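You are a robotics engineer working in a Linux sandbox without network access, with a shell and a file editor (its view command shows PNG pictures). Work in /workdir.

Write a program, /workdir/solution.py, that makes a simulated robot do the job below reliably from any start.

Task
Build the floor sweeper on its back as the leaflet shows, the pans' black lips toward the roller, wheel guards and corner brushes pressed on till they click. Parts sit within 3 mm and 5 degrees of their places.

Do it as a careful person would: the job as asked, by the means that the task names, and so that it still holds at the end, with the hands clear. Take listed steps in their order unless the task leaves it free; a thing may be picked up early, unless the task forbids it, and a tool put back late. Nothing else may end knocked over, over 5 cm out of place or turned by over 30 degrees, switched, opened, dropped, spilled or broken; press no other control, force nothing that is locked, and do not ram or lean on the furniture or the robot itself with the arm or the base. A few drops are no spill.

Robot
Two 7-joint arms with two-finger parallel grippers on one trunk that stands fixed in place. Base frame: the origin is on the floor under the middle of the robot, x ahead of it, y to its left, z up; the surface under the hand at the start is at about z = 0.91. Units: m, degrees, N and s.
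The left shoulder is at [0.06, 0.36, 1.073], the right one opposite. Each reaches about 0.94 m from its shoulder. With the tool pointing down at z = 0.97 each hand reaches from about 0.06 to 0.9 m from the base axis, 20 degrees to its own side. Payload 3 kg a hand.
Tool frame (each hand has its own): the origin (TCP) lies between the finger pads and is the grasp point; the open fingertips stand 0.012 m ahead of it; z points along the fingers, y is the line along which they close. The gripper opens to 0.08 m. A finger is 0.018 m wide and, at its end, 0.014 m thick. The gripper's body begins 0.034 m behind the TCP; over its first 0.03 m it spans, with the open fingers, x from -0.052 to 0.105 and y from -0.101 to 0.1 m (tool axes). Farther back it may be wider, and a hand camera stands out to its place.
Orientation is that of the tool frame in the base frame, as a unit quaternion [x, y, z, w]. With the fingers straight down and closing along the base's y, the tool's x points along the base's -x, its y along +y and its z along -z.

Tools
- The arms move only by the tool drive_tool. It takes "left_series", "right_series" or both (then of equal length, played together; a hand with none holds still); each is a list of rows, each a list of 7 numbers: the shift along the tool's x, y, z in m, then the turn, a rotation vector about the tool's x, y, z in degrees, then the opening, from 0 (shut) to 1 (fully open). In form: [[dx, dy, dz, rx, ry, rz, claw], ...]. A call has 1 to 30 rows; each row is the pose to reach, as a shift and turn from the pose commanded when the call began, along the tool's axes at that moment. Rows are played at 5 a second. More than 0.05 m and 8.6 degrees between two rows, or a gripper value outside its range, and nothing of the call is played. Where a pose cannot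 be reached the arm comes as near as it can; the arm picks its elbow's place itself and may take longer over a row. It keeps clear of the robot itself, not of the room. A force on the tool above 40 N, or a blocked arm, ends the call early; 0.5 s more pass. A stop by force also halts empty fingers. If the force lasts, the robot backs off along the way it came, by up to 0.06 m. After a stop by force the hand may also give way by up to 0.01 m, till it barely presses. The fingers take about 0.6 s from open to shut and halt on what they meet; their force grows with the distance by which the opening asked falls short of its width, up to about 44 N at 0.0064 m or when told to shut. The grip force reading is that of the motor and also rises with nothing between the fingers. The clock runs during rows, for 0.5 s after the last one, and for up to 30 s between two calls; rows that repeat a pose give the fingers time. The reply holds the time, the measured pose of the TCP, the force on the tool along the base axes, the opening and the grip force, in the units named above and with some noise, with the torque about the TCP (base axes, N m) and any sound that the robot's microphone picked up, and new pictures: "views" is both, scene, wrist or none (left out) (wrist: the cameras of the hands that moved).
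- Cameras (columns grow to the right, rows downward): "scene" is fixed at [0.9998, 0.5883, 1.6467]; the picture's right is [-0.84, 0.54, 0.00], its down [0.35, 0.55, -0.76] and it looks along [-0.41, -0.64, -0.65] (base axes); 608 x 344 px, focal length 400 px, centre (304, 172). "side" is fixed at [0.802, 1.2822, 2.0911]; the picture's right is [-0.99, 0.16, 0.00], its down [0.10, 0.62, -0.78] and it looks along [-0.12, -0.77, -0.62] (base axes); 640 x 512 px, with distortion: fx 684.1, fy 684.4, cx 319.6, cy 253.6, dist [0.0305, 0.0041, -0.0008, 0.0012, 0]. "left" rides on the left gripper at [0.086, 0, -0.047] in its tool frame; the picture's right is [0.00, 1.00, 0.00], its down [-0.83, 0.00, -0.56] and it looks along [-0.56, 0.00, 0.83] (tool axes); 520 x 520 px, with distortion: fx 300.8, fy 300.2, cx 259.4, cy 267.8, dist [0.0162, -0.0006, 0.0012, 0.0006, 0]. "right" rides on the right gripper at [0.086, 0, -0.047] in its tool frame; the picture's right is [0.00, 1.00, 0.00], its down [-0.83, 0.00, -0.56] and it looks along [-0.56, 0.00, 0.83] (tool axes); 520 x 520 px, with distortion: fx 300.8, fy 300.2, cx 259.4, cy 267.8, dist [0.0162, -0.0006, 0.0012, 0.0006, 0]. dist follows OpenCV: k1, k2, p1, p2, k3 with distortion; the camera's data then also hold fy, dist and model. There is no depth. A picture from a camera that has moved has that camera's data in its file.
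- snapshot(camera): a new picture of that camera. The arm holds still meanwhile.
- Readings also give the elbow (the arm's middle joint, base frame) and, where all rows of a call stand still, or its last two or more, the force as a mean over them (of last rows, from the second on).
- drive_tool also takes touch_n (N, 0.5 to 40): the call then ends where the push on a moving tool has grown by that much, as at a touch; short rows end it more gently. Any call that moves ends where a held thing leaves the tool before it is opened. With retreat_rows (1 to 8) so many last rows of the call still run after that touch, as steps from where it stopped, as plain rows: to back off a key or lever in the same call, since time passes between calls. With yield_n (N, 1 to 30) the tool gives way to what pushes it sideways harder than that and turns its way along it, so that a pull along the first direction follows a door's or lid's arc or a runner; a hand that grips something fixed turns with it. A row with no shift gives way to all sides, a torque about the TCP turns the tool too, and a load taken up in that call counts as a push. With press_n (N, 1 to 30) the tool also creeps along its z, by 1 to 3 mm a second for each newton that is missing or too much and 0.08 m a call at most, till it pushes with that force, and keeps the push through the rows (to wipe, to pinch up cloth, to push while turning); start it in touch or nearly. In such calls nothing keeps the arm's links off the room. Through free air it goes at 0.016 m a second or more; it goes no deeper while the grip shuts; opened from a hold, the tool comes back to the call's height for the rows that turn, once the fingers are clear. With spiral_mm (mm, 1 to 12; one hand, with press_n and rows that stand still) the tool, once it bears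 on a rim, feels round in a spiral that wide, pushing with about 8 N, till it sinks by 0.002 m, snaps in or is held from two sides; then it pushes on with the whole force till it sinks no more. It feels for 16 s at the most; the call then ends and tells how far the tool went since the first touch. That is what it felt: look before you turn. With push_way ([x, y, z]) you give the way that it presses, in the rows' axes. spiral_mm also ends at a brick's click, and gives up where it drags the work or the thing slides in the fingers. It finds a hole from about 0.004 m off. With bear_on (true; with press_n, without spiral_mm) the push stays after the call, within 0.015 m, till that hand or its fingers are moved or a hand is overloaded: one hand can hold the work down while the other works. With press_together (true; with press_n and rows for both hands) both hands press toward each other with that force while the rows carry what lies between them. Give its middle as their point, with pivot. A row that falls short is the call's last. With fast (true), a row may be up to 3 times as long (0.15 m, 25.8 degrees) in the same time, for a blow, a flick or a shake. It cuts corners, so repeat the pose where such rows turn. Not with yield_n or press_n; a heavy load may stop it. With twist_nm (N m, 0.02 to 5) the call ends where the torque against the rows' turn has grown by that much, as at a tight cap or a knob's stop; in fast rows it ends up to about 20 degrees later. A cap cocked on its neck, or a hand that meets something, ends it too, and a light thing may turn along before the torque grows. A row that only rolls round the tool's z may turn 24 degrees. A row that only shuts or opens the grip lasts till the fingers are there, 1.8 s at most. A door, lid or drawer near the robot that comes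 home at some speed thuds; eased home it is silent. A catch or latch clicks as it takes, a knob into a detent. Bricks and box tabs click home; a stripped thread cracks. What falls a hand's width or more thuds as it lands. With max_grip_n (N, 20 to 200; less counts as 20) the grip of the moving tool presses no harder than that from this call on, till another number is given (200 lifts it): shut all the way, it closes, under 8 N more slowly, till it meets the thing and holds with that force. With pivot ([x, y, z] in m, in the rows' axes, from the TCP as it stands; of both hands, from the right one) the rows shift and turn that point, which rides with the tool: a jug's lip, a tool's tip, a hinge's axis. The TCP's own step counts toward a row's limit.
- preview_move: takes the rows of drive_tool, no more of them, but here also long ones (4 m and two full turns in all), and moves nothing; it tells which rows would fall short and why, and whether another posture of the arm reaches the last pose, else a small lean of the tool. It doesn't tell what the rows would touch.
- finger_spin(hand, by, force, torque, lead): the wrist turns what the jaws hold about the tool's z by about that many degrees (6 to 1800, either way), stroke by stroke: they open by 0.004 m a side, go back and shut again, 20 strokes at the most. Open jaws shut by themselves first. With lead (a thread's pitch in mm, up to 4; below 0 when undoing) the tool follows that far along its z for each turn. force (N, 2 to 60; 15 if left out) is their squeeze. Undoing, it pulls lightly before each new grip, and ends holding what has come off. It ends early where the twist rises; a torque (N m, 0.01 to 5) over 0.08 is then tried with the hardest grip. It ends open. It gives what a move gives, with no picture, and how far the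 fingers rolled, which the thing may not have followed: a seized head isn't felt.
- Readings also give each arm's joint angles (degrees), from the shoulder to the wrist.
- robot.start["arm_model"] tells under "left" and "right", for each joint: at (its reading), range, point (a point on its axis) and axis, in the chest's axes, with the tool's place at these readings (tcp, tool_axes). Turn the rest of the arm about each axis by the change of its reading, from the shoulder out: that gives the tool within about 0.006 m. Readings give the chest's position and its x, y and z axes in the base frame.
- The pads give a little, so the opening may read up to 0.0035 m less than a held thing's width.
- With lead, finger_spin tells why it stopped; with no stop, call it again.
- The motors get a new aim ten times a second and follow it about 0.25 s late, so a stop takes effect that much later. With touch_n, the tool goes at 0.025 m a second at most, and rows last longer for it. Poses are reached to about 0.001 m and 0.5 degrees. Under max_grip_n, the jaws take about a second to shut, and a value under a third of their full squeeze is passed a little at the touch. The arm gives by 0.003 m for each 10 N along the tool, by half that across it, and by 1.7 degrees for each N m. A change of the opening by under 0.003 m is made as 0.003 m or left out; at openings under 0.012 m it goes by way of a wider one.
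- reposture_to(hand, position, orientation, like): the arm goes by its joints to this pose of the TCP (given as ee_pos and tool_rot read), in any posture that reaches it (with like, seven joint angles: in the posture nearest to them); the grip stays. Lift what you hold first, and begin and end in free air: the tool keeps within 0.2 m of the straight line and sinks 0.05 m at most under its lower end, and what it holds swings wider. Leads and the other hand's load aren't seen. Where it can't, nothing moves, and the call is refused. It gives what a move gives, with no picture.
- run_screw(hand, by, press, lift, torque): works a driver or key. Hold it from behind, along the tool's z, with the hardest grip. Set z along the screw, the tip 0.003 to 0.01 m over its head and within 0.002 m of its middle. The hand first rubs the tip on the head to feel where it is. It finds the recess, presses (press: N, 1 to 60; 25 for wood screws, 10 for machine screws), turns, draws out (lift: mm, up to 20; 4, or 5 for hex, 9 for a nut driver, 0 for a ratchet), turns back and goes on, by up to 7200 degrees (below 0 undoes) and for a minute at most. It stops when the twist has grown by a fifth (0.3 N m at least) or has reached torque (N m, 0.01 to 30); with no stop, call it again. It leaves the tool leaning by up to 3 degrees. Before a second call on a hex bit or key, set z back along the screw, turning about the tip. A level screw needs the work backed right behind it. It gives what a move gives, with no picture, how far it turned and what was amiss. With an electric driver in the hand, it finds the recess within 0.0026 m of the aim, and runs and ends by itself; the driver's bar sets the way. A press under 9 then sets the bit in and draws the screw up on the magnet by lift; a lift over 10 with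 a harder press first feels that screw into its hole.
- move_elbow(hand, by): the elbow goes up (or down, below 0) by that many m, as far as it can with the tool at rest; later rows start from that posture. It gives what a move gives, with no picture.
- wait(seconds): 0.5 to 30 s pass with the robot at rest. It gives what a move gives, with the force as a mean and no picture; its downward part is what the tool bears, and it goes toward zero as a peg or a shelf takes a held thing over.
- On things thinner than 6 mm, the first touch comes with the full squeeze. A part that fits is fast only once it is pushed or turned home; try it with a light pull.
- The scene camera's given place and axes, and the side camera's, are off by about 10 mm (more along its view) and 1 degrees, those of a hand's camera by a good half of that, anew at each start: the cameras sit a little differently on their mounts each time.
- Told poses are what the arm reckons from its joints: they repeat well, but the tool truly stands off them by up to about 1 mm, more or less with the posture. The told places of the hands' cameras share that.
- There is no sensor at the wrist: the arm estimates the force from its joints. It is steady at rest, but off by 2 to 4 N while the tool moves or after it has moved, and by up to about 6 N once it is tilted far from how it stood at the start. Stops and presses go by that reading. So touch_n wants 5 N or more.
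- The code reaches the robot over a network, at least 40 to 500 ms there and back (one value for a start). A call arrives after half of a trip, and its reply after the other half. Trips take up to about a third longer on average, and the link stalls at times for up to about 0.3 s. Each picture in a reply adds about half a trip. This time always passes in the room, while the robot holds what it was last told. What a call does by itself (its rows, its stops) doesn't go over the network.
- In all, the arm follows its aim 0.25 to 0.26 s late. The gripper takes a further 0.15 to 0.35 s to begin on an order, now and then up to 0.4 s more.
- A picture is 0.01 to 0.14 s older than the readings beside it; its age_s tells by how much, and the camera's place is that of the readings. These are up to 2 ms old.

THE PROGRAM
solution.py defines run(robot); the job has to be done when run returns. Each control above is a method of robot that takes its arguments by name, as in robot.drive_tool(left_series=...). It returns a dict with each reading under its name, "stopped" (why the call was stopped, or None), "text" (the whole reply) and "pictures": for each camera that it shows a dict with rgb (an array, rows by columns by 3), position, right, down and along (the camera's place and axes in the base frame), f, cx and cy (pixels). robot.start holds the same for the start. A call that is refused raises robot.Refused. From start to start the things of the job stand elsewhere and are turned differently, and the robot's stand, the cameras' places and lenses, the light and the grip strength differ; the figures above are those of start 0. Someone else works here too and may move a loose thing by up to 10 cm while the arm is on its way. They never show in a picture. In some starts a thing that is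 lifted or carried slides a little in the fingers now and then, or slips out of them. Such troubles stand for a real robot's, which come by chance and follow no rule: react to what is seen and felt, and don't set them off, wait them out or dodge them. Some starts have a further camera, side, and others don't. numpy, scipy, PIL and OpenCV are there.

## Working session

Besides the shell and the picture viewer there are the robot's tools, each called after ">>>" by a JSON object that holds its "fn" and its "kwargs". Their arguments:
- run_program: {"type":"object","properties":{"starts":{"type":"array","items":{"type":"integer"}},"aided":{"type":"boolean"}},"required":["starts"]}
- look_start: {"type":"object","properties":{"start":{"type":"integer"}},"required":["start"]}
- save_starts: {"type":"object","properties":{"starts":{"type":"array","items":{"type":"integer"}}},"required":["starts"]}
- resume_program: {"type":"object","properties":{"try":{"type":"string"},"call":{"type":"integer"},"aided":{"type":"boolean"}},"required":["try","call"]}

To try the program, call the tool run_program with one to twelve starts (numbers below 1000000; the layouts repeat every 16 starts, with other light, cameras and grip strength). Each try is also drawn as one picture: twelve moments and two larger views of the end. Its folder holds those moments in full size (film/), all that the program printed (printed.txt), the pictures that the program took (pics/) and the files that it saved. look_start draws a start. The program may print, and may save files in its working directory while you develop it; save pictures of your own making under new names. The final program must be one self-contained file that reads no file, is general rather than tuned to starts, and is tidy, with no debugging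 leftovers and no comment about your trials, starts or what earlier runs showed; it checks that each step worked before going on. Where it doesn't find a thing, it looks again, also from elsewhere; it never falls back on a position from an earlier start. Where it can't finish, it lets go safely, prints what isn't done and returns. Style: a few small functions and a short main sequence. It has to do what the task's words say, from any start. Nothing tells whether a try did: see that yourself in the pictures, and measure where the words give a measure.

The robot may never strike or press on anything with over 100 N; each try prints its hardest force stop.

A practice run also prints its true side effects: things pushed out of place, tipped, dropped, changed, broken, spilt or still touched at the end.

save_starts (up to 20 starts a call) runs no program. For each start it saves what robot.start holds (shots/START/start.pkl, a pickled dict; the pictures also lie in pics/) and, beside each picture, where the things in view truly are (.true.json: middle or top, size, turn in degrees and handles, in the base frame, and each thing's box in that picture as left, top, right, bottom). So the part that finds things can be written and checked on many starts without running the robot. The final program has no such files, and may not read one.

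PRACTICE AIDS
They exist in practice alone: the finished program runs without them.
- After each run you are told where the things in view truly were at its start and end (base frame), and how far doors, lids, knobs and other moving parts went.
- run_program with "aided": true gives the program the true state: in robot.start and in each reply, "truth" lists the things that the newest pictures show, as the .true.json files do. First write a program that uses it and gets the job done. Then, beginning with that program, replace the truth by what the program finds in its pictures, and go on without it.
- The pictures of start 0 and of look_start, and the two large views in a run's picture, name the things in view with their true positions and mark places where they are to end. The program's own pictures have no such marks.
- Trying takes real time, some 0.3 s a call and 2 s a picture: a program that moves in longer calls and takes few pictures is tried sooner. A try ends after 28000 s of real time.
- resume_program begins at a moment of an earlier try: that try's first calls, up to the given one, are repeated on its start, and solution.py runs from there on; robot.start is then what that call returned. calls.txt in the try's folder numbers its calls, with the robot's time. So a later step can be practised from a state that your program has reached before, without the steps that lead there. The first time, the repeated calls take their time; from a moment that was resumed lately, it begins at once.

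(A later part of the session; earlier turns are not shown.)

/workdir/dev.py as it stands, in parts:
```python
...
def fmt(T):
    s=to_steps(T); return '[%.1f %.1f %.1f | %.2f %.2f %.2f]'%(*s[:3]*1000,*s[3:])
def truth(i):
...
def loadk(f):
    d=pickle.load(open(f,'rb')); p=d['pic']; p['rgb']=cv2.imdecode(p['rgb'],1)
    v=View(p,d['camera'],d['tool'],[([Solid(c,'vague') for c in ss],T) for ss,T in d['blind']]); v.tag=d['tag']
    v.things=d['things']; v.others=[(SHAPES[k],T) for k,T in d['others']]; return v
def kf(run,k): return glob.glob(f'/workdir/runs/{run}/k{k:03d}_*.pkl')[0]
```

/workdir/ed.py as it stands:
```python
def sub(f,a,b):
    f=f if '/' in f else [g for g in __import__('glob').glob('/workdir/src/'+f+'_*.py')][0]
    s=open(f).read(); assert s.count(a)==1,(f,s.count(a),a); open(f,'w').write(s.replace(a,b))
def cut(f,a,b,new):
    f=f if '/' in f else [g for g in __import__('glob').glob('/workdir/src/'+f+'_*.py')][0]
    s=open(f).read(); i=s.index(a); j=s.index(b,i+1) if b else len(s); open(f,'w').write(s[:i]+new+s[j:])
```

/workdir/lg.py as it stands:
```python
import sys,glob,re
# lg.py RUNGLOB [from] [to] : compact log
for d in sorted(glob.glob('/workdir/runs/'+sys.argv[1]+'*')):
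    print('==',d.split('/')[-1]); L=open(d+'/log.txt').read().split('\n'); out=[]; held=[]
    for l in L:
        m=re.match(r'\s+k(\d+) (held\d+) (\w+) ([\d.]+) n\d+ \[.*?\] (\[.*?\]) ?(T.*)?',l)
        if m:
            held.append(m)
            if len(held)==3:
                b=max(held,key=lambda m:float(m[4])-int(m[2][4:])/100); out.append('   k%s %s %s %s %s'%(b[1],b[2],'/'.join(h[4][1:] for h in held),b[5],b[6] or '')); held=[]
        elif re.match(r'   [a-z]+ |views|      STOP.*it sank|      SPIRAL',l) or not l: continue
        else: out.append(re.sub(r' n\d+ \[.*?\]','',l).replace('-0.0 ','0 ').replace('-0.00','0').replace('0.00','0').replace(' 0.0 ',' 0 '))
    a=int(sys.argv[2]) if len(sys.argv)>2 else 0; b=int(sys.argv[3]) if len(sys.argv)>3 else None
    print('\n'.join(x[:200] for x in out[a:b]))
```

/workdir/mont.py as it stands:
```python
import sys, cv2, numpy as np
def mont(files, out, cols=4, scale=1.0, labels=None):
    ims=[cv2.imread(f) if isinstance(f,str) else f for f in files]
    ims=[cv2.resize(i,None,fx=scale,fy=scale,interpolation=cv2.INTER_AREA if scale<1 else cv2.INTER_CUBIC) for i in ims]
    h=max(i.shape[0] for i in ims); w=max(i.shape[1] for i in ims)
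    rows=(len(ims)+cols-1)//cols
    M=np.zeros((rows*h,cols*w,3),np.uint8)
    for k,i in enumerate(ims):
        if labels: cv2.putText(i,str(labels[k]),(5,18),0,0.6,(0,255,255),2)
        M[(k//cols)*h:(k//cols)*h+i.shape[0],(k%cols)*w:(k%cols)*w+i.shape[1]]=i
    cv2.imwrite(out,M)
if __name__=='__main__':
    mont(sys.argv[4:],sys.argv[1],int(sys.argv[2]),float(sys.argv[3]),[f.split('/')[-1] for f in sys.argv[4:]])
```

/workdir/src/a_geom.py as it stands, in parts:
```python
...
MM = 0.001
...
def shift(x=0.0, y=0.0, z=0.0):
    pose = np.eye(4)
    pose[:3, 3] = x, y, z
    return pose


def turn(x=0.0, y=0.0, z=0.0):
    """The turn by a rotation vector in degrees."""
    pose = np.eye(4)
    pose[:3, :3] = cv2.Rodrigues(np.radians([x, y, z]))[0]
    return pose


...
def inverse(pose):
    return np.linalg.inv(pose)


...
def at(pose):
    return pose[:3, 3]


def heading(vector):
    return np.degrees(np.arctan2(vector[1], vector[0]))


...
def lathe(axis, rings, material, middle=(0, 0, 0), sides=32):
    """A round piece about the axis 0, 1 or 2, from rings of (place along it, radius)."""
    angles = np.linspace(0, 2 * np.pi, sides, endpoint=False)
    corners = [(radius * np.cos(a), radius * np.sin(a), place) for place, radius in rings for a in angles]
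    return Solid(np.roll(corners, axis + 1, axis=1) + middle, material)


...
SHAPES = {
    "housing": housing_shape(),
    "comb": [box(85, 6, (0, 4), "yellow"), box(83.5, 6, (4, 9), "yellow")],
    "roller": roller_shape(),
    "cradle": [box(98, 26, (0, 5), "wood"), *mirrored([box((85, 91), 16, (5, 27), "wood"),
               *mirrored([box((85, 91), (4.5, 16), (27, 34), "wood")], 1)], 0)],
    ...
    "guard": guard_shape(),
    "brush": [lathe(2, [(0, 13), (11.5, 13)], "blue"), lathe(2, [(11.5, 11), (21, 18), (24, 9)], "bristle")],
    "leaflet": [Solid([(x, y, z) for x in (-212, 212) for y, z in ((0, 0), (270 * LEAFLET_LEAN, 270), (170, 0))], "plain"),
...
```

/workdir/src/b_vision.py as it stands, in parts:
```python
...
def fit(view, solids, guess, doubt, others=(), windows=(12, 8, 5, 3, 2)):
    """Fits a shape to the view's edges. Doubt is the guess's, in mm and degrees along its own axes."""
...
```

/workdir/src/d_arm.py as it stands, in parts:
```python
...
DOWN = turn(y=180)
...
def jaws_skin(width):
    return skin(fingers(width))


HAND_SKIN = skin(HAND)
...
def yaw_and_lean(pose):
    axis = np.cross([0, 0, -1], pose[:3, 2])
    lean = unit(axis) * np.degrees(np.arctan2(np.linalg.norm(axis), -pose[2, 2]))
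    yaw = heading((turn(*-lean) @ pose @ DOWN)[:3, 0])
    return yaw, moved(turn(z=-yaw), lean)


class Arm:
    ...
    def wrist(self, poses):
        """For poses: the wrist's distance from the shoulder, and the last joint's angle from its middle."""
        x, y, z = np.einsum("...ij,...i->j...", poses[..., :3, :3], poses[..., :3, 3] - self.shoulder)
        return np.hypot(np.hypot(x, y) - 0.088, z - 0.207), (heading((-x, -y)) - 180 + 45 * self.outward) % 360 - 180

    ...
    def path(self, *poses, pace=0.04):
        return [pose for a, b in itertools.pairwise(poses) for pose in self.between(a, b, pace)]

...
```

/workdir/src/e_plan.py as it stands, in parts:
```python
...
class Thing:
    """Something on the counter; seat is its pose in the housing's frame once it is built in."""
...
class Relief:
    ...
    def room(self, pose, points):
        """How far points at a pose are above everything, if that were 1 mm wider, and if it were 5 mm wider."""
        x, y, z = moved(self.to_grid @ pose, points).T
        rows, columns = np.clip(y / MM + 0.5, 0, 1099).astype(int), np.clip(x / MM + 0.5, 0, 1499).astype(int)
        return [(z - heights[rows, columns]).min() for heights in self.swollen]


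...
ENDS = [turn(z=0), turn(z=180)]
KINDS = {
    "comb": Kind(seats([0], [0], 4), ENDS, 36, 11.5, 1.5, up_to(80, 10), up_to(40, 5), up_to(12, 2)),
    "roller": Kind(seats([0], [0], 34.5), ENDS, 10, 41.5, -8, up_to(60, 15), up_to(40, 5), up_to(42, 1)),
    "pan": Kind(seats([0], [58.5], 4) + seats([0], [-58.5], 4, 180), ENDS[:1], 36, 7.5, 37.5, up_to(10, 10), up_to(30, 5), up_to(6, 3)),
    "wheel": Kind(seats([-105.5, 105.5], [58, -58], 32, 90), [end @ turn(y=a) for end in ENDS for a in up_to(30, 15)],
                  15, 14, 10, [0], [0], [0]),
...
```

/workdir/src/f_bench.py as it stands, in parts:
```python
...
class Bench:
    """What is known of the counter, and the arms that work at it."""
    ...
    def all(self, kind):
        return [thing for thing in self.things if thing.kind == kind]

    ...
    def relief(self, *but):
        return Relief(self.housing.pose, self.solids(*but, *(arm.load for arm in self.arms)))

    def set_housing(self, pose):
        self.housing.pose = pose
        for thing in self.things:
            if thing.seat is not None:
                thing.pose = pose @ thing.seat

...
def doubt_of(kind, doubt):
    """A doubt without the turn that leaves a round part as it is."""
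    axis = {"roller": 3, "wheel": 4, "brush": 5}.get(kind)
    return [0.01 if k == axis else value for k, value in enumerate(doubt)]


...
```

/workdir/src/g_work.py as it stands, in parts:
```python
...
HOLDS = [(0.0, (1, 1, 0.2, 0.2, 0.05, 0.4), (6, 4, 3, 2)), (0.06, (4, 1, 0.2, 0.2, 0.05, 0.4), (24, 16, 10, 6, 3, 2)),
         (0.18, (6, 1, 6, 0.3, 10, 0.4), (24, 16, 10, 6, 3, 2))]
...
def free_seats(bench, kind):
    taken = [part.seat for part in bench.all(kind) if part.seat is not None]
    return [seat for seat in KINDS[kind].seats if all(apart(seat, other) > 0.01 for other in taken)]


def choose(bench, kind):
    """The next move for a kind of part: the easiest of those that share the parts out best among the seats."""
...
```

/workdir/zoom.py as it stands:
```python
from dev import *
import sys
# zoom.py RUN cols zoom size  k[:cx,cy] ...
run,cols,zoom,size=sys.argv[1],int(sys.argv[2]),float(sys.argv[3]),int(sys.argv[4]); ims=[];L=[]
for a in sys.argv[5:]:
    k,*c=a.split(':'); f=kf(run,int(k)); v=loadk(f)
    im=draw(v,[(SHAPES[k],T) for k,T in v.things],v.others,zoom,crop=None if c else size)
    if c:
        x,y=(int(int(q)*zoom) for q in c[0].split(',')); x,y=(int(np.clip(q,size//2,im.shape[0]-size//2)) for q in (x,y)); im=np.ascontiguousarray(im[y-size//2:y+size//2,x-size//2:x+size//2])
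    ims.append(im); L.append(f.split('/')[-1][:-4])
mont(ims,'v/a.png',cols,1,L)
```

```bash
cd /workdir && cat dev.py t3.py && ls && ls runs shots v | head -120 && python3 lg.py 014 | grep -v 'after housing\|gripped' | head -150
```

```text
import glob,json,pickle,cv2,numpy as np,time
from mont import mont
exec(''.join(open(f).read() for f in sorted(glob.glob('/workdir/src/[a-y]_*.py'))))
def loadpic(f):
    p=json.load(open(f[:-4]+'.json')); p['rgb']=cv2.imread(f)[...,::-1].copy(); return p
def draw(view,things,others=(),zoom=1.0,g=0.75,crop=None):
    im=(np.clip(view.image[...,::-1]*0.8,0,1)**g*255).astype(np.uint8)
    im=cv2.resize(im,None,fx=zoom,fy=zoom,interpolation=cv2.INTER_CUBIC); allp=[]
    for s,T in things:
        pts,out,sig=outline(view,s,T,[o for o in things if o[1] is not T]+list(others))
        if not len(pts): continue
        f,a,c=find_edges(view,moved(T,pts),out@T[:3,:3].T,sig,3); px=view.project(moved(T,pts))[0]; m=abs(((f-px)*a).sum(1)); allp.append(px)
        for p,mm,cc in zip(px,m,c):
            cv2.circle(im,tuple(int(round(((q+.5)*zoom-.5)*16)) for q in p),16,(0,255,0) if mm<1.0 and cc>.5 else (0,255,255) if mm<1.5 and cc>.3 else (255,0,255),-1,cv2.LINE_AA,4)
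    if crop and allp:
        c=(np.vstack(allp).mean(0)*zoom).astype(int); c=np.clip(c,crop//2,np.array(im.shape[1::-1])-crop//2); im=im[c[1]-crop//2:c[1]+crop//2,c[0]-crop//2:c[0]+crop//2]
    return np.ascontiguousarray(im)
def fmt(T):
    s=to_steps(T); return '[%.1f %.1f %.1f | %.2f %.2f %.2f]'%(*s[:3]*1000,*s[3:])
def truth(i):
    th={}
    for c in ('scene','side','left','right'):
        for f in glob.glob(f'/workdir/shots/{i%16}/pics/000_{c}.true.json'):
            for t in json.load(open(f))['things']: th[(t['name'],tuple(t['centre']))]=t
    o={}
    for t in th.values():
        k=t['name'].split()[-1]; o.setdefault(k,[]).append(shift(*t['centre'][:2],0.91)@turn(z=t['yaw']))
    return o
def loadk(f):
    d=pickle.load(open(f,'rb')); p=d['pic']; p['rgb']=cv2.imdecode(p['rgb'],1)
    v=View(p,d['camera'],d['tool'],[([Solid(c,'vague') for c in ss],T) for ss,T in d['blind']]); v.tag=d['tag']
    v.things=d['things']; v.others=[(SHAPES[k],T) for k,T in d['others']]; return v
def kf(run,k): return glob.glob(f'/workdir/runs/{run}/k{k:03d}_*.pkl')[0]
from dev import *
import sys
class R: pass
class B:
    active=None
    def solids(s,but=None): return [(SHAPES[t.kind],t.pose) for t in s.things if t is not but]
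    def relief(s,but=None): return Relief(s.things[0].pose,s.solids(but))
for s in map(int,sys.argv[1:]):
    r=R(); r.start=pickle.load(open(f'shots/{s}/start.pkl','rb')); arms=[Arm(r,k) for k in('left','right')]
    tr=truth(s); H=tr['housing'][0]
    if H[:2,1]@at(H)[:2]<0: H=H@turn(z=180)
    b=B(); b.things=[Thing('housing',H),Thing('leaflet',H@shift(0.09,0.245)),Thing('bottle',H@shift(-.26,.36))]
    for k,v in tr.items():
        for T in v:
            if k=='roller': b.things+=[Thing('cradle',T),Thing(k,T@shift(z=.03))]
            elif k=='wheel': b.things.append(Thing(k,T@shift(z=.032)@turn(z=90)))
            elif k=='rack': b.things.append(Thing(k,T@turn(z=90)))
            elif k!='housing': b.things.append(Thing(k,T))
    out=[]; t0=time.time()
    for k in KINDS:
        free=list(KINDS[k].seats)
        for p in [t for t in b.things if t.kind==k]:
            rel=b.relief(p); P=plan(b,p,[H@x for x in free],arms,rel)
            if not P.arm:
                Q=plan(b,p,[H@shift(x,y,0.04) for x in(.1055,-.1055) for y in (.03,-.03)] if k=='comb' else [H@shift(0,-0.1,0.1)],arms,rel); out.append(k+':NONE'+('[%s%.1f %d,%d,%d]'%(Q.arm.side[0].upper(),Q.cost,Q.take[0,3]*1000,*yaw_and_lean(Q.take)[1][1::-1].round()) if Q.arm else '[]')); p.pose=H@free.pop(); continue
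            y,l=yaw_and_lean(p.pose@P.take); b.active=P.arm
            out.append('%s%s%.1f'%(k[0],P.arm.side[0].upper(),P.cost)+('(%d,%d,%d)'%(P.take[0,3]*1000,*l[1::-1].round()) if (abs(l).max()>1 or abs(P.take[0,3])>.001) and k!='wheel' else ''))
            p.pose=P.target; free=[x for x in free if apart(H@x,P.target)>.001]
    print(s,'%.0fs'%(time.time()-t0),*out,flush=True)
__pycache__
ba0.py
build.sh
cal.py
cch.py
d005.npy
dev.py
ed.py
lg.py
lib0.py
mont.py
pics
runs
shots
show.py
solution.py
src
start0
t1.py
t2.py
t3.py
tl.py
tu1.py
tu2.py
tune.py
v
x
x005.npy
zoom.py
runs:
002_start4
003_start4
004_start4
005_start14
006_start0
006_start4
006_start5
006_start7
007_start0
008_start12
009_start1
010_start4
011_start4
012_start4
013_start4
014_start12

shots:
0
1
10
11
12
13
14
15
2
3
4
5
6
7
8
9

v:
a.png
b.png
o1.txt
o2.txt
t1.txt
== 014_start12
cal left [-1.9 -3.4 6.1 | -0.22 0.24 -0.30] [463.0 453.6 910.0 | 0 0 -90.49] [0.28 0.43 0.11 0.2  0.18 0.15 0.17] [0.91, 0.9, 0.9, 0.92, 0.9, 0.92, 0.92]
plan comb left 4.7069 [0.0 0 0.0 | -4.00 0 0] [0.0 0 15.0 | 0 180 0] [0.0 0 4.0 | 0 0 0]
   k20 pick comb 0.95 [-0.1 0.1 0 | 0 -0.05 -0.06] T[-1 -1  0]
   k22 held6 .73/.89/.91 [-0.8 -1.0 -0.0 | 0.00 -0.00 0.05] T[-1 -1  0]
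   k24 held0 .89/.89/.89 [-0.1 -0.1 0.0 | 0.00 0.00 -0.09] T[-1  0  1]
   k27 place housing 0.73 [-0.1 0 0 | -0.04 0.12 -0.19] T[ 0 -1 -1]
down [0.2 -0.1 4.4 | -0.20 -0.13 -0.01] [0.02, 0.31, 0.13]
spiral [1.0 -4.7 -0.6 | -0.20 0.04 -0.01] 0.0112
   k29 after comb 0.96 [0.9 -0.6 -0.7 | 0.07 -0.37 0.03] T[-2 -1  0]
plan roller left 1.86 [0.0 0 0.0 | 17.00 0 0] [0.0 0 4.0 | 0 180 0] [0.0 0 34.5 | 0 0 0]
   k30 pick roller 0.84 [2.5 0.6 0.2 | 0 0.08 0.02] T[-1 -1  0]
   k31 held0 .40/.38/.41 [-0.2 -0.4 0.0 | -0.00 0.00 0.19] T[-1 -1  0]
   k34 held0 .49/.51/.59 [-0.0 -0.0 0.0 | -0.00 0.00 0.20] T[-1 -1  0]
   k37 place housing 0.71 [-0.6 -0.2 0.1 | 0.05 -0.04 -0.02] T[ 0 -1 -1]
down [0.1 -0.3 0.3 | -0.04 -0.18 -0.09] [0.11, 0.29, 0.09]
   k39 after roller 0.74 [0.3 0 2.7 | 0 2.02 0.32] T[-2  0 -2]
plan pan left 0.891 [0.0 0 0.0 | 0 0 0] [0.0 0 49.5 | -180 0 0] [0.0 -58.5 4.0 | 0 0 180]
   k40 pick pan 0.93 [0.1 -0.4 0.1 | 0.06 -0.18 0.04] T[1 0 0]
   k41 held0 .94/.94/.94 [0.4 0.6 0.0 | -0.01 0.00 -0.04] T[1 1 0]
   k44 held0 .74/.74/.78 [0.2 -0.1 0.0 | 0.01 -0.00 0.08] T[1 1 0]
   k47 place housing 0.82 [-0.7 0 -0.1 | 0.01 0.07 0.35] T[ 0  0 -1]
down [-0.1 -0.6 9.1 | -0.30 0 0.16] [0.18, 0.32, 0.37]
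spiral [0.1 -2.3 -0.4 | -0.38 -0.08 -0.32] 074
   k49 after pan 0.88 [0.5 0.8 0.7 | 0.11 -0.18 -0.45] T[ 0  1 -1]
plan pan left 0.8374 [0.0 0 0.0 | 0 0 0] [0.0 0 49.5 | 0 180 0] [0.0 58.5 4.0 | 0 0 0]
   k50 pick pan 0.91 [-0.2 0.4 -0.1 | -0.06 0.10 -0.03] T[-1  0  0]
   k51 held0 .84/.84/.85 [-0.3 -1.1 0.2 | 0.01 0.01 -0.01] T[-1 -1  1]
   k54 held0 .74/.74/.76 [-0.3 -0.1 0.1 | 0.00 0.00 -0.02] T[ 0 -1  1]
   k57 place housing 0.87 [0.3 0.1 0.2 | 0.07 -0.16 -0.14] T[ 0 -1 -1]
down [0.0 0.3 35.1 | 0.36 0.10 -0.15] [0.17, 0.15, 0.24]
spiral [1.3 -0.5 -0.6 | -0.20 0.18 -0.15] 074
   k59 after pan 0.61 [-0.5 0.5 0.2 | -0.35 -0.34 -0.06] T[ 1 -1  0]
plan wheel left 0.6799 [0.0 0 0.0 | 0 0 0] [0.0 0 22.0 | -180 0 0] [-105.5 58.0 32.0 | 0 0 -90]
   k60 pick wheel 0.72 [-0.2 0.1 0 | 0.02 0 -0.86] T[1 0 0]
   k61 held0 .81/.81/.90 [0.1 0.9 0.0 | -0.00 -0.00 -0.03] T[1 0 1]
   k64 held0 .84/.84/.86 [-0.1 0.0 0.0 | 0.00 0.00 0.02] T[1 0 1]
   k67 place housing 0.85 [-0.3 0.2 -0.1 | 0.05 -0.19 -0.15] T[ 0 -1 -1]
down [-0.2 -0.1 -0.2 | 0.17 0.25 -0.14] [0.32, 0.15, 0.1]
   k69 after wheel 0.57 [0.2 -0.2 0.5 | -0.22 0 -0.14] T[0 0 0]
plan wheel left 0.6152 [0.0 0 0.0 | 0 0 180] [0.0 0 22.0 | 0 180 0] [-105.5 -58.0 32.0 | 0 0 90]
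   k70 pick wheel 0.82 [0.9 0.7 0 | 0.03 0 -0.83] T[ 1 -1  0]
   k71 held0 .95/.95/.96 [0.6 -0.8 0.0 | -0.00 0.00 0.05] T[-2  1  0]
   k74 held0 .74/.74/.78 [-0.2 0.1 -0.0 | 0.00 0.00 -0.04] T[-1  0  0]
   k77 place housing 0.91 [0.3 -0.5 0 | 0.20 -0.02 -0.25] T[-1  0 -1]
down [0.3 -0.6 0.2 | -0.23 -0.25 0.24] [0.27, 0.2, 0.32]
   k79 after wheel 0.57 [0.1 -0.3 1.0 | 0.11 0 -0.40] T[-1  0  0]
plan wheel left 0.7888 [0.0 0 0.0 | 0 0 0] [0.0 0 22.0 | -180 0 0] [105.5 58.0 32.0 | 0 0 -90]
   k80 pick wheel 0.74 [0.4 0.5 0 | 0.01 0 -0.85] T[2 0 0]
   k81 held0 .94/.94/.95 [0.0 0.7 0.0 | 0.00 -0.00 0.06] T[ 1 -1  0]
   k84 held0 .77/.77/.77 [0.0 0.0 0.0 | -0.00 -0.00 0.03] T[ 1 -1  0]
   k87 place housing 0.97 [-0.1 0.2 0 | -0.15 0.08 0.04] T[-1 -1 -1]
down [-0.8 -0.1 -0.3 | 0.31 -0.19 -0.09] [0.1, 0.24, 0.33]
   k89 after wheel 0.52 [0.0 -0.2 0.7 | -0.44 0 -0.45] T[ 1  0 -1]
plan wheel left 0.8103 [0.0 0 0.0 | 0 0 180] [0.0 0 22.0 | 0 180 0] [105.5 -58.0 32.0 | 0 0 90]
   k90 pick wheel 0.74 [1.0 0.3 0.1 | 0.01 0 -0.53] T[ 1 -1  0]
   k91 held0 .85/.86/.86 [0.3 -1.0 0.0 | 0.00 0.00 0.01] T[-1  1  0]
   k94 held0 .87/.87/.86 [-0.1 -0.0 0.0 | 0.00 -0.00 0.00] T[-1  0  0]
   k97 place housing 0.93 [-0.2 -0.2 0.3 | 0.29 -0.07 0.12] T[ 0 -1 -1]
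down [0 -0.2 -0.2 | -0.15 -0.03 0.19] [0.07, 0.2, 0.34]
   k99 after wheel 0.51 [0.0 -0.1 0.9 | 0.50 0 -0.31] T[ 0  1 -1]
plan guard left 0.8343 [0.0 0 0.0 | 0 0 0] [0.0 0 19.0 | 0 180 0] [105.5 0 40.0 | 0 0 0]
   k100 pick guard 1.00 [0.8 0.2 0.5 | 0.03 0.21 -0.02] T[-1 -1  0]
   k101 held0 .79/.79/.80 [-0.2 -1.1 0.1 | -0.01 -0.00 -0.10] T[-2  0  0]
   k104 held0 .70/.70/.70 [0.2 -0.1 0.0 | 0.09 0.00 -0.11] T[-2  0 -1]
   k107 place housing 0.76 [-0.9 -1.1 0 | 0.07 -0.06 0.38] T[ 0  0 -1]
down [-0.4 0 8.4 | -0.15 -0.34 -0.08] [0.18, 0.38, 0.32]
spiral [-1.0 0 1.1 | -0.24 -0.10 -0.56] 0.0317
   k109 after guard 0.72 [-0.1 0.2 1.8 | -0.24 0.38 0.21] T[-1 -1 -1]
top [-0.3 0.8 -2.3 | 0 0 0.16]
pressed 10 [-0.8 1.0 -2.1 | -0.24 0.08 0] [-2.1, -0.5, 10.0]
pressed 14 [-0.6 1.0 -2.1 | -0.32 0 0.16] [-2.1, -1.5, 14.5]
      HEARD snap
pressed 18 [-0.7 1.1 -1.1 | -0.16 0.16 0] [-5.9, -0.5, 18.5]
plan guard left 1.605 [0.0 0 0.0 | 0 0 0] [0.0 0 19.0 | 0 180 0] [-105.5 0 40.0 | 0 0 0]
   k110 pick guard 0.99 [0.5 0.2 0.4 | 0 0.15 -0.09] T[-1 -1  0]
   k111 held0 .92/.92/.93 [-0.1 -1.1 0.1 | -0.04 -0.00 0.01] T[-2 -1  0]
   k114 held0 .59/.59/.58 [0.3 0.0 0.0 | 0.04 -0.00 -0.04] T[-2 -1  0]
   k117 place housing 0.62 [0.3 0.3 -0.2 | -0.09 -0.49 0.16] T[-1 -1  0]
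down [0.2 -0.3 9.4 | 0.06 -0.20 0.33] [-0.05, 0.17, 0.16]
spiral [-0.1 -0.3 2.7 | 0.21 0.12 -0.65] 0.0317
   k119 after guard 0.74 [-0.7 0.9 2.1 | -0.35 0.61 -0.09] T[-1 -1 -1]
top [-0.1 0.3 -2.6 | 0 0 0]
pressed 10 [-0.3 0.3 -2.3 | -0.16 0.16 0] [0.0, 0.2, 9.5]
pressed 14 [-0.4 0.5 -2.2 | -0.16 0.16 0] [-1.4, 0.0, 14.0]
      HEARD snap
pressed 18 [-0.4 0.3 -1.7 | 0.16 0.16 0] [-4.5, -1.5, 17.5]
plan brush left 0.5541 [0.0 0 0.0 | 0 0 75.00] [0.0 0 13.5 | 0 180 0] [-105.0 115.0 32.0 | 0 0 75.00]
   k120 pick brush 0.66 [1.4 -2.3 0 | 0 -0.01 0] T[ 1 -2  0]
   k123 held18 .51/.51/.76 [-1.6 -1.0 2.6 | 0.01 -5.47 0.00] T[ 1 -1 -2]
   k124 held0 .68/.70/.78 [0.2 -0.0 0.0 | 0.00 0.00 0.00] T[ 0  0 -3]
   k127 place housing 0.91 [-1.4 0.4 -0.1 | -0.05 -0.04 -0.43] T[0 0 0]
down [0.2 0.1 10.7 | 0.06 -0.05 -0.32] [0.13, 0.4, 0.4]
spiral [-4.5 -2.0 -2.5 | -0.21 -0.32 0.50] 0.0266
   k129 after brush 0.59 [1.4 -0.1 0.3 | 0.34 0.90 0] T[-2  0  1]
top [0.3 -0.1 -2.2 | 0 0 0]
pressed 10 [-0.5 0.2 -1.7 | -0.03 -0.23 -0.11] [-3.7, -0.8, 9.7]
pressed 14 [-0.4 0.2 -1.4 | -0.17 -0.44 -0.12] [-2.7, -1.3, 13.8]
      HEARD snap
pressed 18 [-1.2 0.1 -1.0 | -0.21 -0.66 -0.01] [-5.6, -2.2, 18.4]
plan brush left 0.6468 [0.0 0 0.0 | 0 0 150] [0.0 0 13.5 | 0 180 0] [105.0 115.0 32.0 | 0 0 75.00]
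   k130 pick brush 0.55 [0.2 0.9 0 | 0.02 0.02 0] T[ 1 -1  0]
   k131 held0 .53/.53/.71 [0.4 -0.8 0.0 | 0.01 0.00 0.00] T[-2  0  0]
   k134 held0 .65/.65/.66 [0.2 -0.1 0.0 | 0.00 0.00 -0.00] T[-1  1 -2]
   k137 place housing 0.92 [-0.9 0.4 0 | -0.04 0.04 -0.51] T[-1 -1  0]
down [0.4 0.1 3.5 | 0.05 -0.29 -0.25] [0.1, 0.27, 0.24]
   k139 after brush 0.70 [0.2 -0.3 0.6 | 0.08 1.80 0] T[-2  1  0]
top [-0.4 0.4 -1.6 | 0.02 0.16 0.05]
pressed 10 [-0.5 0.5 -1.3 | -0.06 -0.41 -0.09] [0.7, -0.2, 10.6]
      HEARD snap
pressed 14 [-0.8 0.4 -0.3 | -0.06 -0.41 -0.09] [-0.1, 0.5, 12.1]
plan brush left 0.663 [0.0 0 0.0 | 0 0 15.00] [0.0 0 13.5 | -180 0 0] [-105.0 -115.0 32.0 | 0 0 -90]
   k140 pick brush 0.07 [-3.0 -5.8 0 | 0 0 0] T[ 66 -36   0]
```

View /workdir/start0/pics/000_side.png

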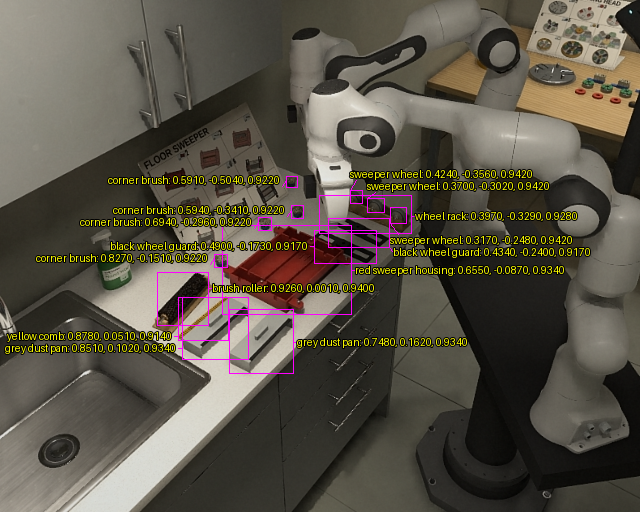

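```bash
cd /workdir && cat tune.py tu2.py | head -80; python3 zoom.py 014_start12 4 3 330 120 121 124 129 130 131 134 139
```

```text
from dev import *
def quality(solids,obs):
    tot=n=0
    for v,T,others in obs:
        p,o,s=outline(v,solids,T,others)
        if len(p)<8: continue
        f,a,c=find_edges(v,moved(T,p),o@T[:3,:3].T,s,3); m=((f-v.project(moved(T,p))[0])*a).sum(1)
        tot+=(c/(1+(m/0.7)**2)).sum(); n+=len(p)
    return tot/n
def tune(fn,P,obs,rounds=(1.0,0.5,0.25),doubt=(2,2,0.3,.3,.3,1),refit=True):
    P=dict(P)
    for st in rounds:
        S=fn(**P)
        if refit: obs=[(v,fit(v,S,T,doubt,o,(4,3,2)).pose,o) for v,T,o in obs]
        q=quality(S,obs)
        for k in P:
            for sg in (1,-1):
                n=0
                while n<4:
                    Q=dict(P); Q[k]+=sg*st
                    try: r=quality(fn(**Q),obs)
                    except Exception: break
                    if r>q+1e-4: P,q=Q,r; n+=1
                    else: break
                if n: break
        print(round(q,3),P,flush=True)
    return P,obs
from tune import *
import sys,inspect
def pan(X=85,Y=28,Z=36,lx=78,l0=-28.5,l1=-21,lz=36.4,hx=22,hy=4,hz=48):
    side = [box((X-2, X), Y, (0, Z-2), "grey")]
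    return [box(X, Y, (Z-2, Z), "grey"), box(X-2, (Y-2, Y), (0, Z-2), "grey"), *mirrored(side, 0),
            box(X-2, (-24, Y-2), (0, 2), "plain"), box(hx, hy, (Z, hz), "grey"), box(lx, (l0, l1), (Z-2, lz), "black")]
def roller(L=76,R=21,cl=78,cr=11,al=95,ar=4):
    return [lathe(0, [(-L, R), (L, R)], "black"), lathe(0, [(-cl, cr), (cl, cr)], "wood", sides=24), lathe(0, [(-al, ar), (al, ar)], "steel", sides=16)]
def brush(r=13,h=12,b0=11,b1=18,H=24):
    return [lathe(2, [(0, r), (h, r)], "blue"), lathe(2, [(h, b0), (H, b1)], "bristle")]
def guard(X=23.5,Y=92,t=4,wx=10,w0=33,w1=83,bx=15,by=16.5,bz=14):
    return [*mirrored([box((wx, X), Y, (0, t), "black")], 0), *mirrored([box(wx, (w1, Y), (0, t), "black")], 1), box(wx, w0, (0, t), "black"), box(bx, by, (t, bz), "black")]
def wheel(R=24,w=7,c=1.5,hr=7,hl=14.5,hc=2,al=19,ar=4):
    return [lathe(1, [(-w, R-c), (-w+c, R), (w-c, R), (w, R-c)], "tyre"), lathe(1, [(-w-.1, 18), (w+.1, 18)], "hub"),
            lathe(1, [(-hl, hr-hc), (-hl+hc, hr), (hl-hc, hr), (hl, hr-hc)], "hub", sides=16), lathe(1, [(-al, ar), (al, ar)], "pin", sides=16)]
def survey_obs(kind,n=3):
    obs=[]
    for run,s in (('010_start4',4),('008_start12',12),('009_start1',1)):
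        vs=[loadk(f) for f in sorted(glob.glob(f'runs/{run}/k*_survey.pkl'))]
        for T in truth(s)[kind]:
            oth=[(SHAPES['cradle'],T)] if kind=='roller' else []
            if kind=='roller': T=T@shift(z=.03)
            c=[(apart(v.camera,T),i) for i,v in enumerate(vs) if v.project(moved(T,np.vstack([q.corners for q in SHAPES[kind]])))[1].all()]
            for d,i in sorted(c)[:n]:
                F=fit(vs[i],SHAPES[kind],T,doubt_of(kind,(3,3,.3,.2,.2,2)),oth)
                if F.score>.45 and F.seen>30: obs.append((vs[i],F.pose,oth))
    return obs
if __name__=='__main__':
  for kind in sys.argv[1:]:
    fn=globals()[kind]; obs=survey_obs(kind,3 if kind=='roller' else 1) if kind!='wheel' else []
    for f in sorted(glob.glob(f'runs/010_start4/k*_pick_{kind}.pkl')): v=loadk(f); obs.append((v,v.things[0][1],v.others))
    for f in sorted(glob.glob(f'runs/010_start4/k*_held_{kind}.pkl'))[::2]: v=loadk(f); obs.append((v,v.things[0][1],v.others))
    print(kind,len(obs)); tune(fn,{k:p.default for k,p in inspect.signature(fn).parameters.items()},obs,(0.5,0.5,0.5,0.25),doubt_of(kind,(2,2,.3,.2,.2,1)))
```

View /workdir/v/a.png

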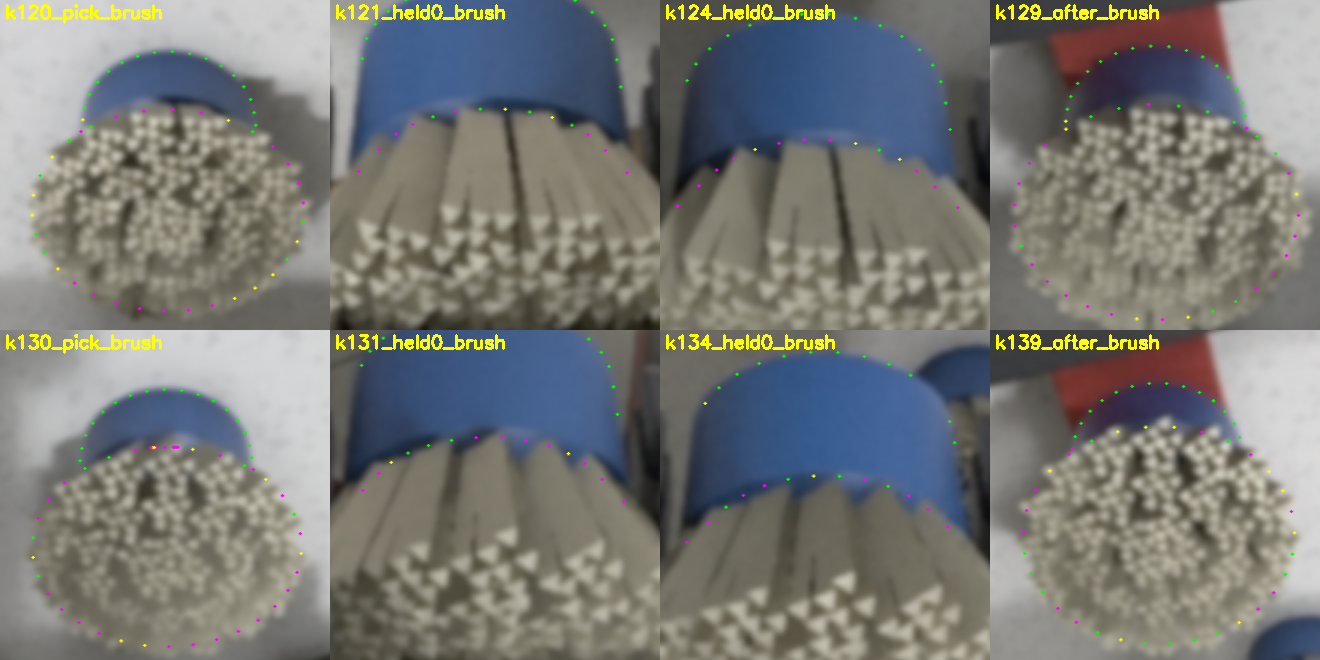

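```bash
cd /workdir && python3 - <<'E'
from ed import *
sub('a','''[lathe(2, [(0, 13), (11.5, 13)], "blue"), lathe(2, [(11.5, 11), (21, 18), (24, 9)], "bristle")]''','''[lathe(2, [(0, 13), (11.5, 13)], "blue", sides=96), lathe(2, [(11.5, 11), (23.5, 17.8)], "bristle", sides=24)]''')
E
cat > t3.py <<'E'
from dev import *
import sys
class R: pass
def mock(s):
    r=R(); r.start=pickle.load(open(f'shots/{s}/start.pkl','rb')); b=Bench(r)
    tr=truth(s); H=tr['housing'][0]
    if H[:2,1]@at(H)[:2]<0: H=H@turn(z=180)
    b.housing.pose=H; b.things+=[Thing('leaflet',H@shift(0.09,0.245)),Thing('bottle',H@shift(-.26,.36))]
    for k,v in tr.items():
        for T in v:
            if k=='roller': b.things+=[Thing('cradle',T),Thing(k,T@shift(z=.03))]
            elif k=='wheel': b.things.append(Thing(k,T@shift(z=.032)@turn(z=90)))
            elif k=='rack': b.things.append(Thing(k,T@turn(z=90)))
            elif k!='housing': b.things.append(Thing(k,T))
    return b
if __name__=='__main__':
  for s in map(int,sys.argv[1:]):
    b=mock(s); H=b.housing.pose; out=[]; t0=time.time()
    for k in KINDS:
        for _ in KINDS[k].seats:
            P=choose(b,k)
            if not P.arm:
                p=[p for p in b.all(k) if p.seat is None][0]; out.append(k+':NONE(%d,%d)'%tuple(at(inverse(H)@p.pose)[:2]*1000)); p.seat=free_seats(b,k)[0]; b.set_housing(H); continue
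            p=P.part; y,l=yaw_and_lean(p.pose@P.twin@P.grasp); b.active=P.arm
            out.append('%s%s%.1f'%(k[0],P.arm.side[0].upper(),P.cost)+('(%d,%d,%d)'%(P.grasp[0,3]*1000,*l[1::-1].round()) if (abs(l).max()>1 or abs(P.grasp[0,3])>.001) and k!='wheel' else ''))
            p.seat=P.target; b.set_housing(H)
    print(s,'%.0fs'%(time.time()-t0),'H(%d,%d,%d)'%(*at(H)[:2]*1000,heading(H[:3,1])),*out,flush=True)
E
(python3 t3.py 0 1 2 3 4 5 6 7 > v/o1.txt 2>&1 &) ; python3 t3.py 8 9 10 11 12 13 14 15 > v/o2.txt 2>&1; sleep 20; cat v/o1.txt v/o2.txt
python3 - <<'E'
import os; os.chdir('/workdir')
import sys; sys.path.insert(0,'.')
from dev import *
for k in (120,121,124,129,130,131,134,139):
    v=loadk(kf('014_start12',k)); T=v.things[0][1]
    print(k,[('%.2f'%F.score,F.seen,fmt(inverse(T)@F.pose)) for F in (fit(v,SHAPES['brush'],T,doubt_of('brush',d),v.others,w) for m,d,w in HOLDS[::2])])
E
```

```text
0 10s H(655,-87,-45) comb:NONE(-255,60) rR8.7(-60,-19,-21) pL1.8 pL5.5(0,30,0) wL0.6 wL0.6 wL1.5 wR1.6 gR0.9 gR1.1 bR0.6 bR0.6 bR1.5 bR2.2(0,-10,0)
1 6s H(637,72,-42) cL5.7(0,15,0) roller:NONE(-243,206) pL1.0 pL0.9 wL0.5 wL0.5 wL0.6 wL0.5 gL0.9 gL1.7 bL0.4 bL0.7 bL0.9 bR1.7
2 22s H(662,2,-44) cR4.4(-10,0,-2) roller:NONE(-241,110) pL1.6 pL1.4 wL0.6 wL0.6 wL0.6 wL1.5 gL0.9 gL1.5 bR1.3 bR0.6 bR0.8 brush:NONE(313,295)
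3 15s H(634,1,-46) cL12.0(-70,10,0) rL8.1(-45,9,32) pL0.9 pL1.0 wL0.6 wL0.6 wL0.5 wL0.8 gL1.0 gL1.5 bR1.4 bR1.3 bR2.2(0,10,0) bR3.7(0,-20,0)
4 7s H(454,468,-1) cL6.0(0,0,4) rL0.8 pL0.8 pL0.9 wL0.6 wL0.6 wL0.7 wL0.7 gL0.9 gL1.6 bL0.6 bL0.6 bL0.9 bR1.2
5 8s H(581,-3,-49) cR15.7(-60,-20,-8) rL4.9(-30,5,12) pL0.7 pL1.0 wL0.6 wL0.6 wL0.6 wL0.7 gL0.9 gL1.5 bL0.5 bL1.0 bR1.7 bR1.0
6 16s H(723,59,-47) cL12.3(-50,10,6) rL8.8(-60,14,29) pL1.0 pL3.5(0,15,3) wL0.5 wL0.5 wL0.5 wL1.4 gL1.0 gL1.6 bL0.4 bL0.6 bR1.3 bL6.9(0,30,0)
7 7s H(615,108,-42) cL8.0(-50,0,4) rL2.9(0,0,27) pL0.9 pL0.9 wL0.5 wL0.6 wL0.6 wL0.6 gL1.1 gL1.7 bL0.6 bL0.7 bL0.5 bR1.1
8 13s H(673,56,-44) cL15.9(-10,20,6) rL6.8(15,24,18) pL0.9 pL1.0 wL0.5 wL0.6 wL0.6 wL0.6 gL1.0 gR1.5 bR0.4 bR0.5 bL1.2 bL2.3(0,-10,0)
9 19s H(647,134,-49) cL13.2(20,10,2) rL6.6(-30,20,10) pL1.0 pL1.0 wL0.5 wL0.5 wL0.5 wL0.5 gL1.1 gL1.6 bL0.4 bL0.5 bL0.7 brush:NONE(296,311)
10 12s H(643,2,-46) cL12.7(70,5,6) roller:NONE(-251,162) pL1.0 pL2.7(0,15,0) wL0.6 wL0.6 wL0.6 wL0.7 gL1.0 gR1.5 bR0.7 bR0.8 bR1.0 bR3.2(0,-10,0)
11 15s H(613,96,-40) cL8.5(40,0,4) rL2.5(0,0,13) pL0.9 pL0.9 wL0.5 wL0.6 wL0.6 wL0.5 gL1.0 gR1.5 bR0.6 bR0.9 bL1.1 bL0.6
12 7s H(462,454,0) cL5.4(0,0,-4) rL0.8 pL0.9 pL0.8 wL0.7 wL0.7 wL0.7 wL0.8 gL0.8 gL1.6 bL0.6 bL0.6 bL0.6 bL1.8(0,10,0)
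13 6s H(598,36,-46) cR12.0(-50,-25,-4) rL3.4(0,5,8) pL0.8 pL1.0 wL0.6 wL0.6 wL0.6 wL0.8 gL1.0 gL1.6 bL0.5 bR1.5 bR0.9 bR1.2
14 12s H(634,23,-44) cL8.3(-50,0,4) rL5.3(-15,9,24) pL0.8 pL0.9 wL0.6 wL0.6 wL0.7 wL0.8 gL1.0 gR1.5 bR0.5 bR0.8 bR0.9 bL2.4(0,-10,0)
15 14s H(641,74,-42) comb:NONE(-245,96) rL8.1(-60,15,12) pL1.0 pL1.4(0,5,0) wL0.6 wL0.6 wL0.6 wL0.6 gL1.0 gL1.6 bL0.6 bR1.5 bR1.2 bL2.5(0,-10,0)
120 [('0.64', 83, '[0.1 0.1 0.0 | 0.00 0.00 0.00]'), ('0.65', 83, '[0.3 0.6 -0.9 | -0.01 -0.75 0.00]')]
121 [('0.78', 68, '[0.1 -0.0 0.0 | -0.00 -0.00 0.00]'), ('0.88', 65, '[-0.1 -0.0 0.3 | -0.02 -0.98 0.00]')]
124 [('0.81', 57, '[-0.0 0.1 0.0 | -0.00 0.00 0.00]'), ('0.86', 64, '[1.2 0.2 -2.2 | -0.00 5.13 -0.00]')]
129 [('0.61', 83, '[0.1 0.0 -0.0 | -0.00 -0.00 0.00]'), ('0.62', 40, '[2.1 0.2 -4.1 | -0.00 -1.96 -0.00]')]
130 [('0.61', 83, '[-0.1 0.0 -0.0 | 0.00 0.00 -0.00]'), ('0.69', 81, '[-1.4 0.6 -1.5 | 0.01 5.56 -0.00]')]
131 [('0.76', 62, '[0.1 -0.1 0.0 | 0.00 0.00 -0.00]'), ('0.84', 58, '[-0.6 -0.1 0.7 | -0.01 -0.70 -0.00]')]
134 [('0.83', 47, '[0.1 -0.2 0.0 | 0.00 0.00 0.00]'), ('0.78', 46, '[-0.7 -0.1 -0.1 | -0.00 4.49 0.00]')]
139 [('0.56', 81, '[0.0 -0.0 -0.0 | -0.00 0.00 0.00]'), ('0.56', 31, '[0.7 0.1 -3.0 | -0.01 -0.39 -0.00]')]
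```

```bash
cd /workdir && cat > t4.py <<'E'
from t3 import *
for s in range(16):
    b=mock(s); arm=b.arms[0]; p=b.all('roller')[0]; rel=b.relief(p)
    d=at(p.pose)-arm.shoulder; ang=(heading(p.pose[:3,0])-heading(d)+90)%180-90
    print(s,'dist %.0f rel.yaw %.0f'%(np.hypot(*d[:2])*1000,ang), arm.shoulder.round(3),end=' ')
    if np.hypot(*d[:2])<0.87: print(); continue
    jaws=jaws_skin(0.0485); out=[]
    for off in (60,68):
      for back in (4,7):
        best=(9,)
        for sg,end,lean in itertools.product((1,-1),ENDS,range(-70,71,5)):
            g=shift(sg*off*MM,0,back*MM)@turn(y=lean)@end@DOWN
            P=np.array([p.pose@turn(x=r)@g for r in range(-50,51)]); dist,tw=arm.wrist(P)
            for i in np.argsort(dist):
                if dist[i]>min(best[0],.74): break
                if abs(tw[i])<154 and rel.room(P[i],HAND_SKIN)[0]>1.5*MM and rel.room(P[i],jaws)[0]>1*MM: best=(dist[i],lean,i-50); break
        out.append('o%d b%d: %.0f %s'%(off,back,best[0]*1000,best[1:]))
    print(*out,sep=' | ',flush=True)
E
python3 t4.py
```

```text
0 dist 937 rel.yaw 78 [0.06  0.36  1.073] o60 b4: 9000 () | o60 b7: 734 (15, np.int64(33)) | o68 b4: 9000 () | o68 b7: 730 (5, np.int64(35))
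1 dist 929 rel.yaw 83 [0.06  0.36  1.073] o60 b4: 738 (5, np.int64(31)) | o60 b7: 730 (-5, np.int64(35)) | o68 b4: 738 (5, np.int64(31)) | o68 b7: 730 (0, np.int64(34))
2 dist 888 rel.yaw 82 [0.06  0.36  1.073] o60 b4: 730 (5, np.int64(19)) | o60 b7: 726 (5, np.int64(20)) | o68 b4: 737 (0, np.int64(17)) | o68 b7: 731 (-5, np.int64(19))
3 dist 926 rel.yaw 62 [0.06  0.36  1.073] o60 b4: 712 (20, np.int64(28)) | o60 b7: 703 (10, np.int64(35)) | o68 b4: 714 (10, np.int64(29)) | o68 b7: 706 (5, np.int64(34))
4 dist 661 rel.yaw 58 [0.06  0.36  1.073] 
5 dist 847 rel.yaw 65 [0.06  0.36  1.073] 
6 dist 928 rel.yaw 61 [0.06  0.36  1.073] o60 b4: 712 (20, np.int64(28)) | o60 b7: 702 (15, np.int64(34)) | o68 b4: 712 (15, np.int64(28)) | o68 b7: 706 (5, np.int64(35))
7 dist 873 rel.yaw 69 [0.06  0.36  1.073] o60 b4: 668 (10, np.int64(30)) | o60 b7: 661 (0, np.int64(36)) | o68 b4: 668 (0, np.int64(32)) | o68 b7: 660 (0, np.int64(35))
8 dist 896 rel.yaw 56 [0.06  0.36  1.073] o60 b4: 685 (30, np.int64(19)) | o60 b7: 681 (35, np.int64(19)) | o68 b4: 679 (30, np.int64(20)) | o68 b7: 680 (30, np.int64(19))
9 dist 882 rel.yaw 53 [0.06  0.36  1.073] o60 b4: 678 (55, np.int64(4)) | o60 b7: 674 (55, np.int64(6)) | o68 b4: 665 (50, np.int64(11)) | o68 b7: 661 (50, np.int64(13))
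10 dist 927 rel.yaw 81 [0.06  0.36  1.073] o60 b4: 736 (0, np.int64(31)) | o60 b7: 726 (5, np.int64(34)) | o68 b4: 735 (0, np.int64(31)) | o68 b7: 730 (-5, np.int64(33))
11 dist 833 rel.yaw 55 [0.06  0.36  1.073] 
12 dist 673 rel.yaw 58 [0.06  0.36  1.073] 
13 dist 826 rel.yaw 66 [0.06  0.36  1.073] 
14 dist 892 rel.yaw 67 [0.06  0.36  1.073] o60 b4: 684 (20, np.int64(28)) | o60 b7: 682 (25, np.int64(28)) | o68 b4: 686 (20, np.int64(26)) | o68 b7: 680 (20, np.int64(28))
15 dist 893 rel.yaw 53 [0.06  0.36  1.073] o60 b4: 674 (45, np.int64(16)) | o60 b7: 671 (45, np.int64(17)) | o68 b4: 670 (40, np.int64(17)) | o68 b7: 667 (35, np.int64(20))
```

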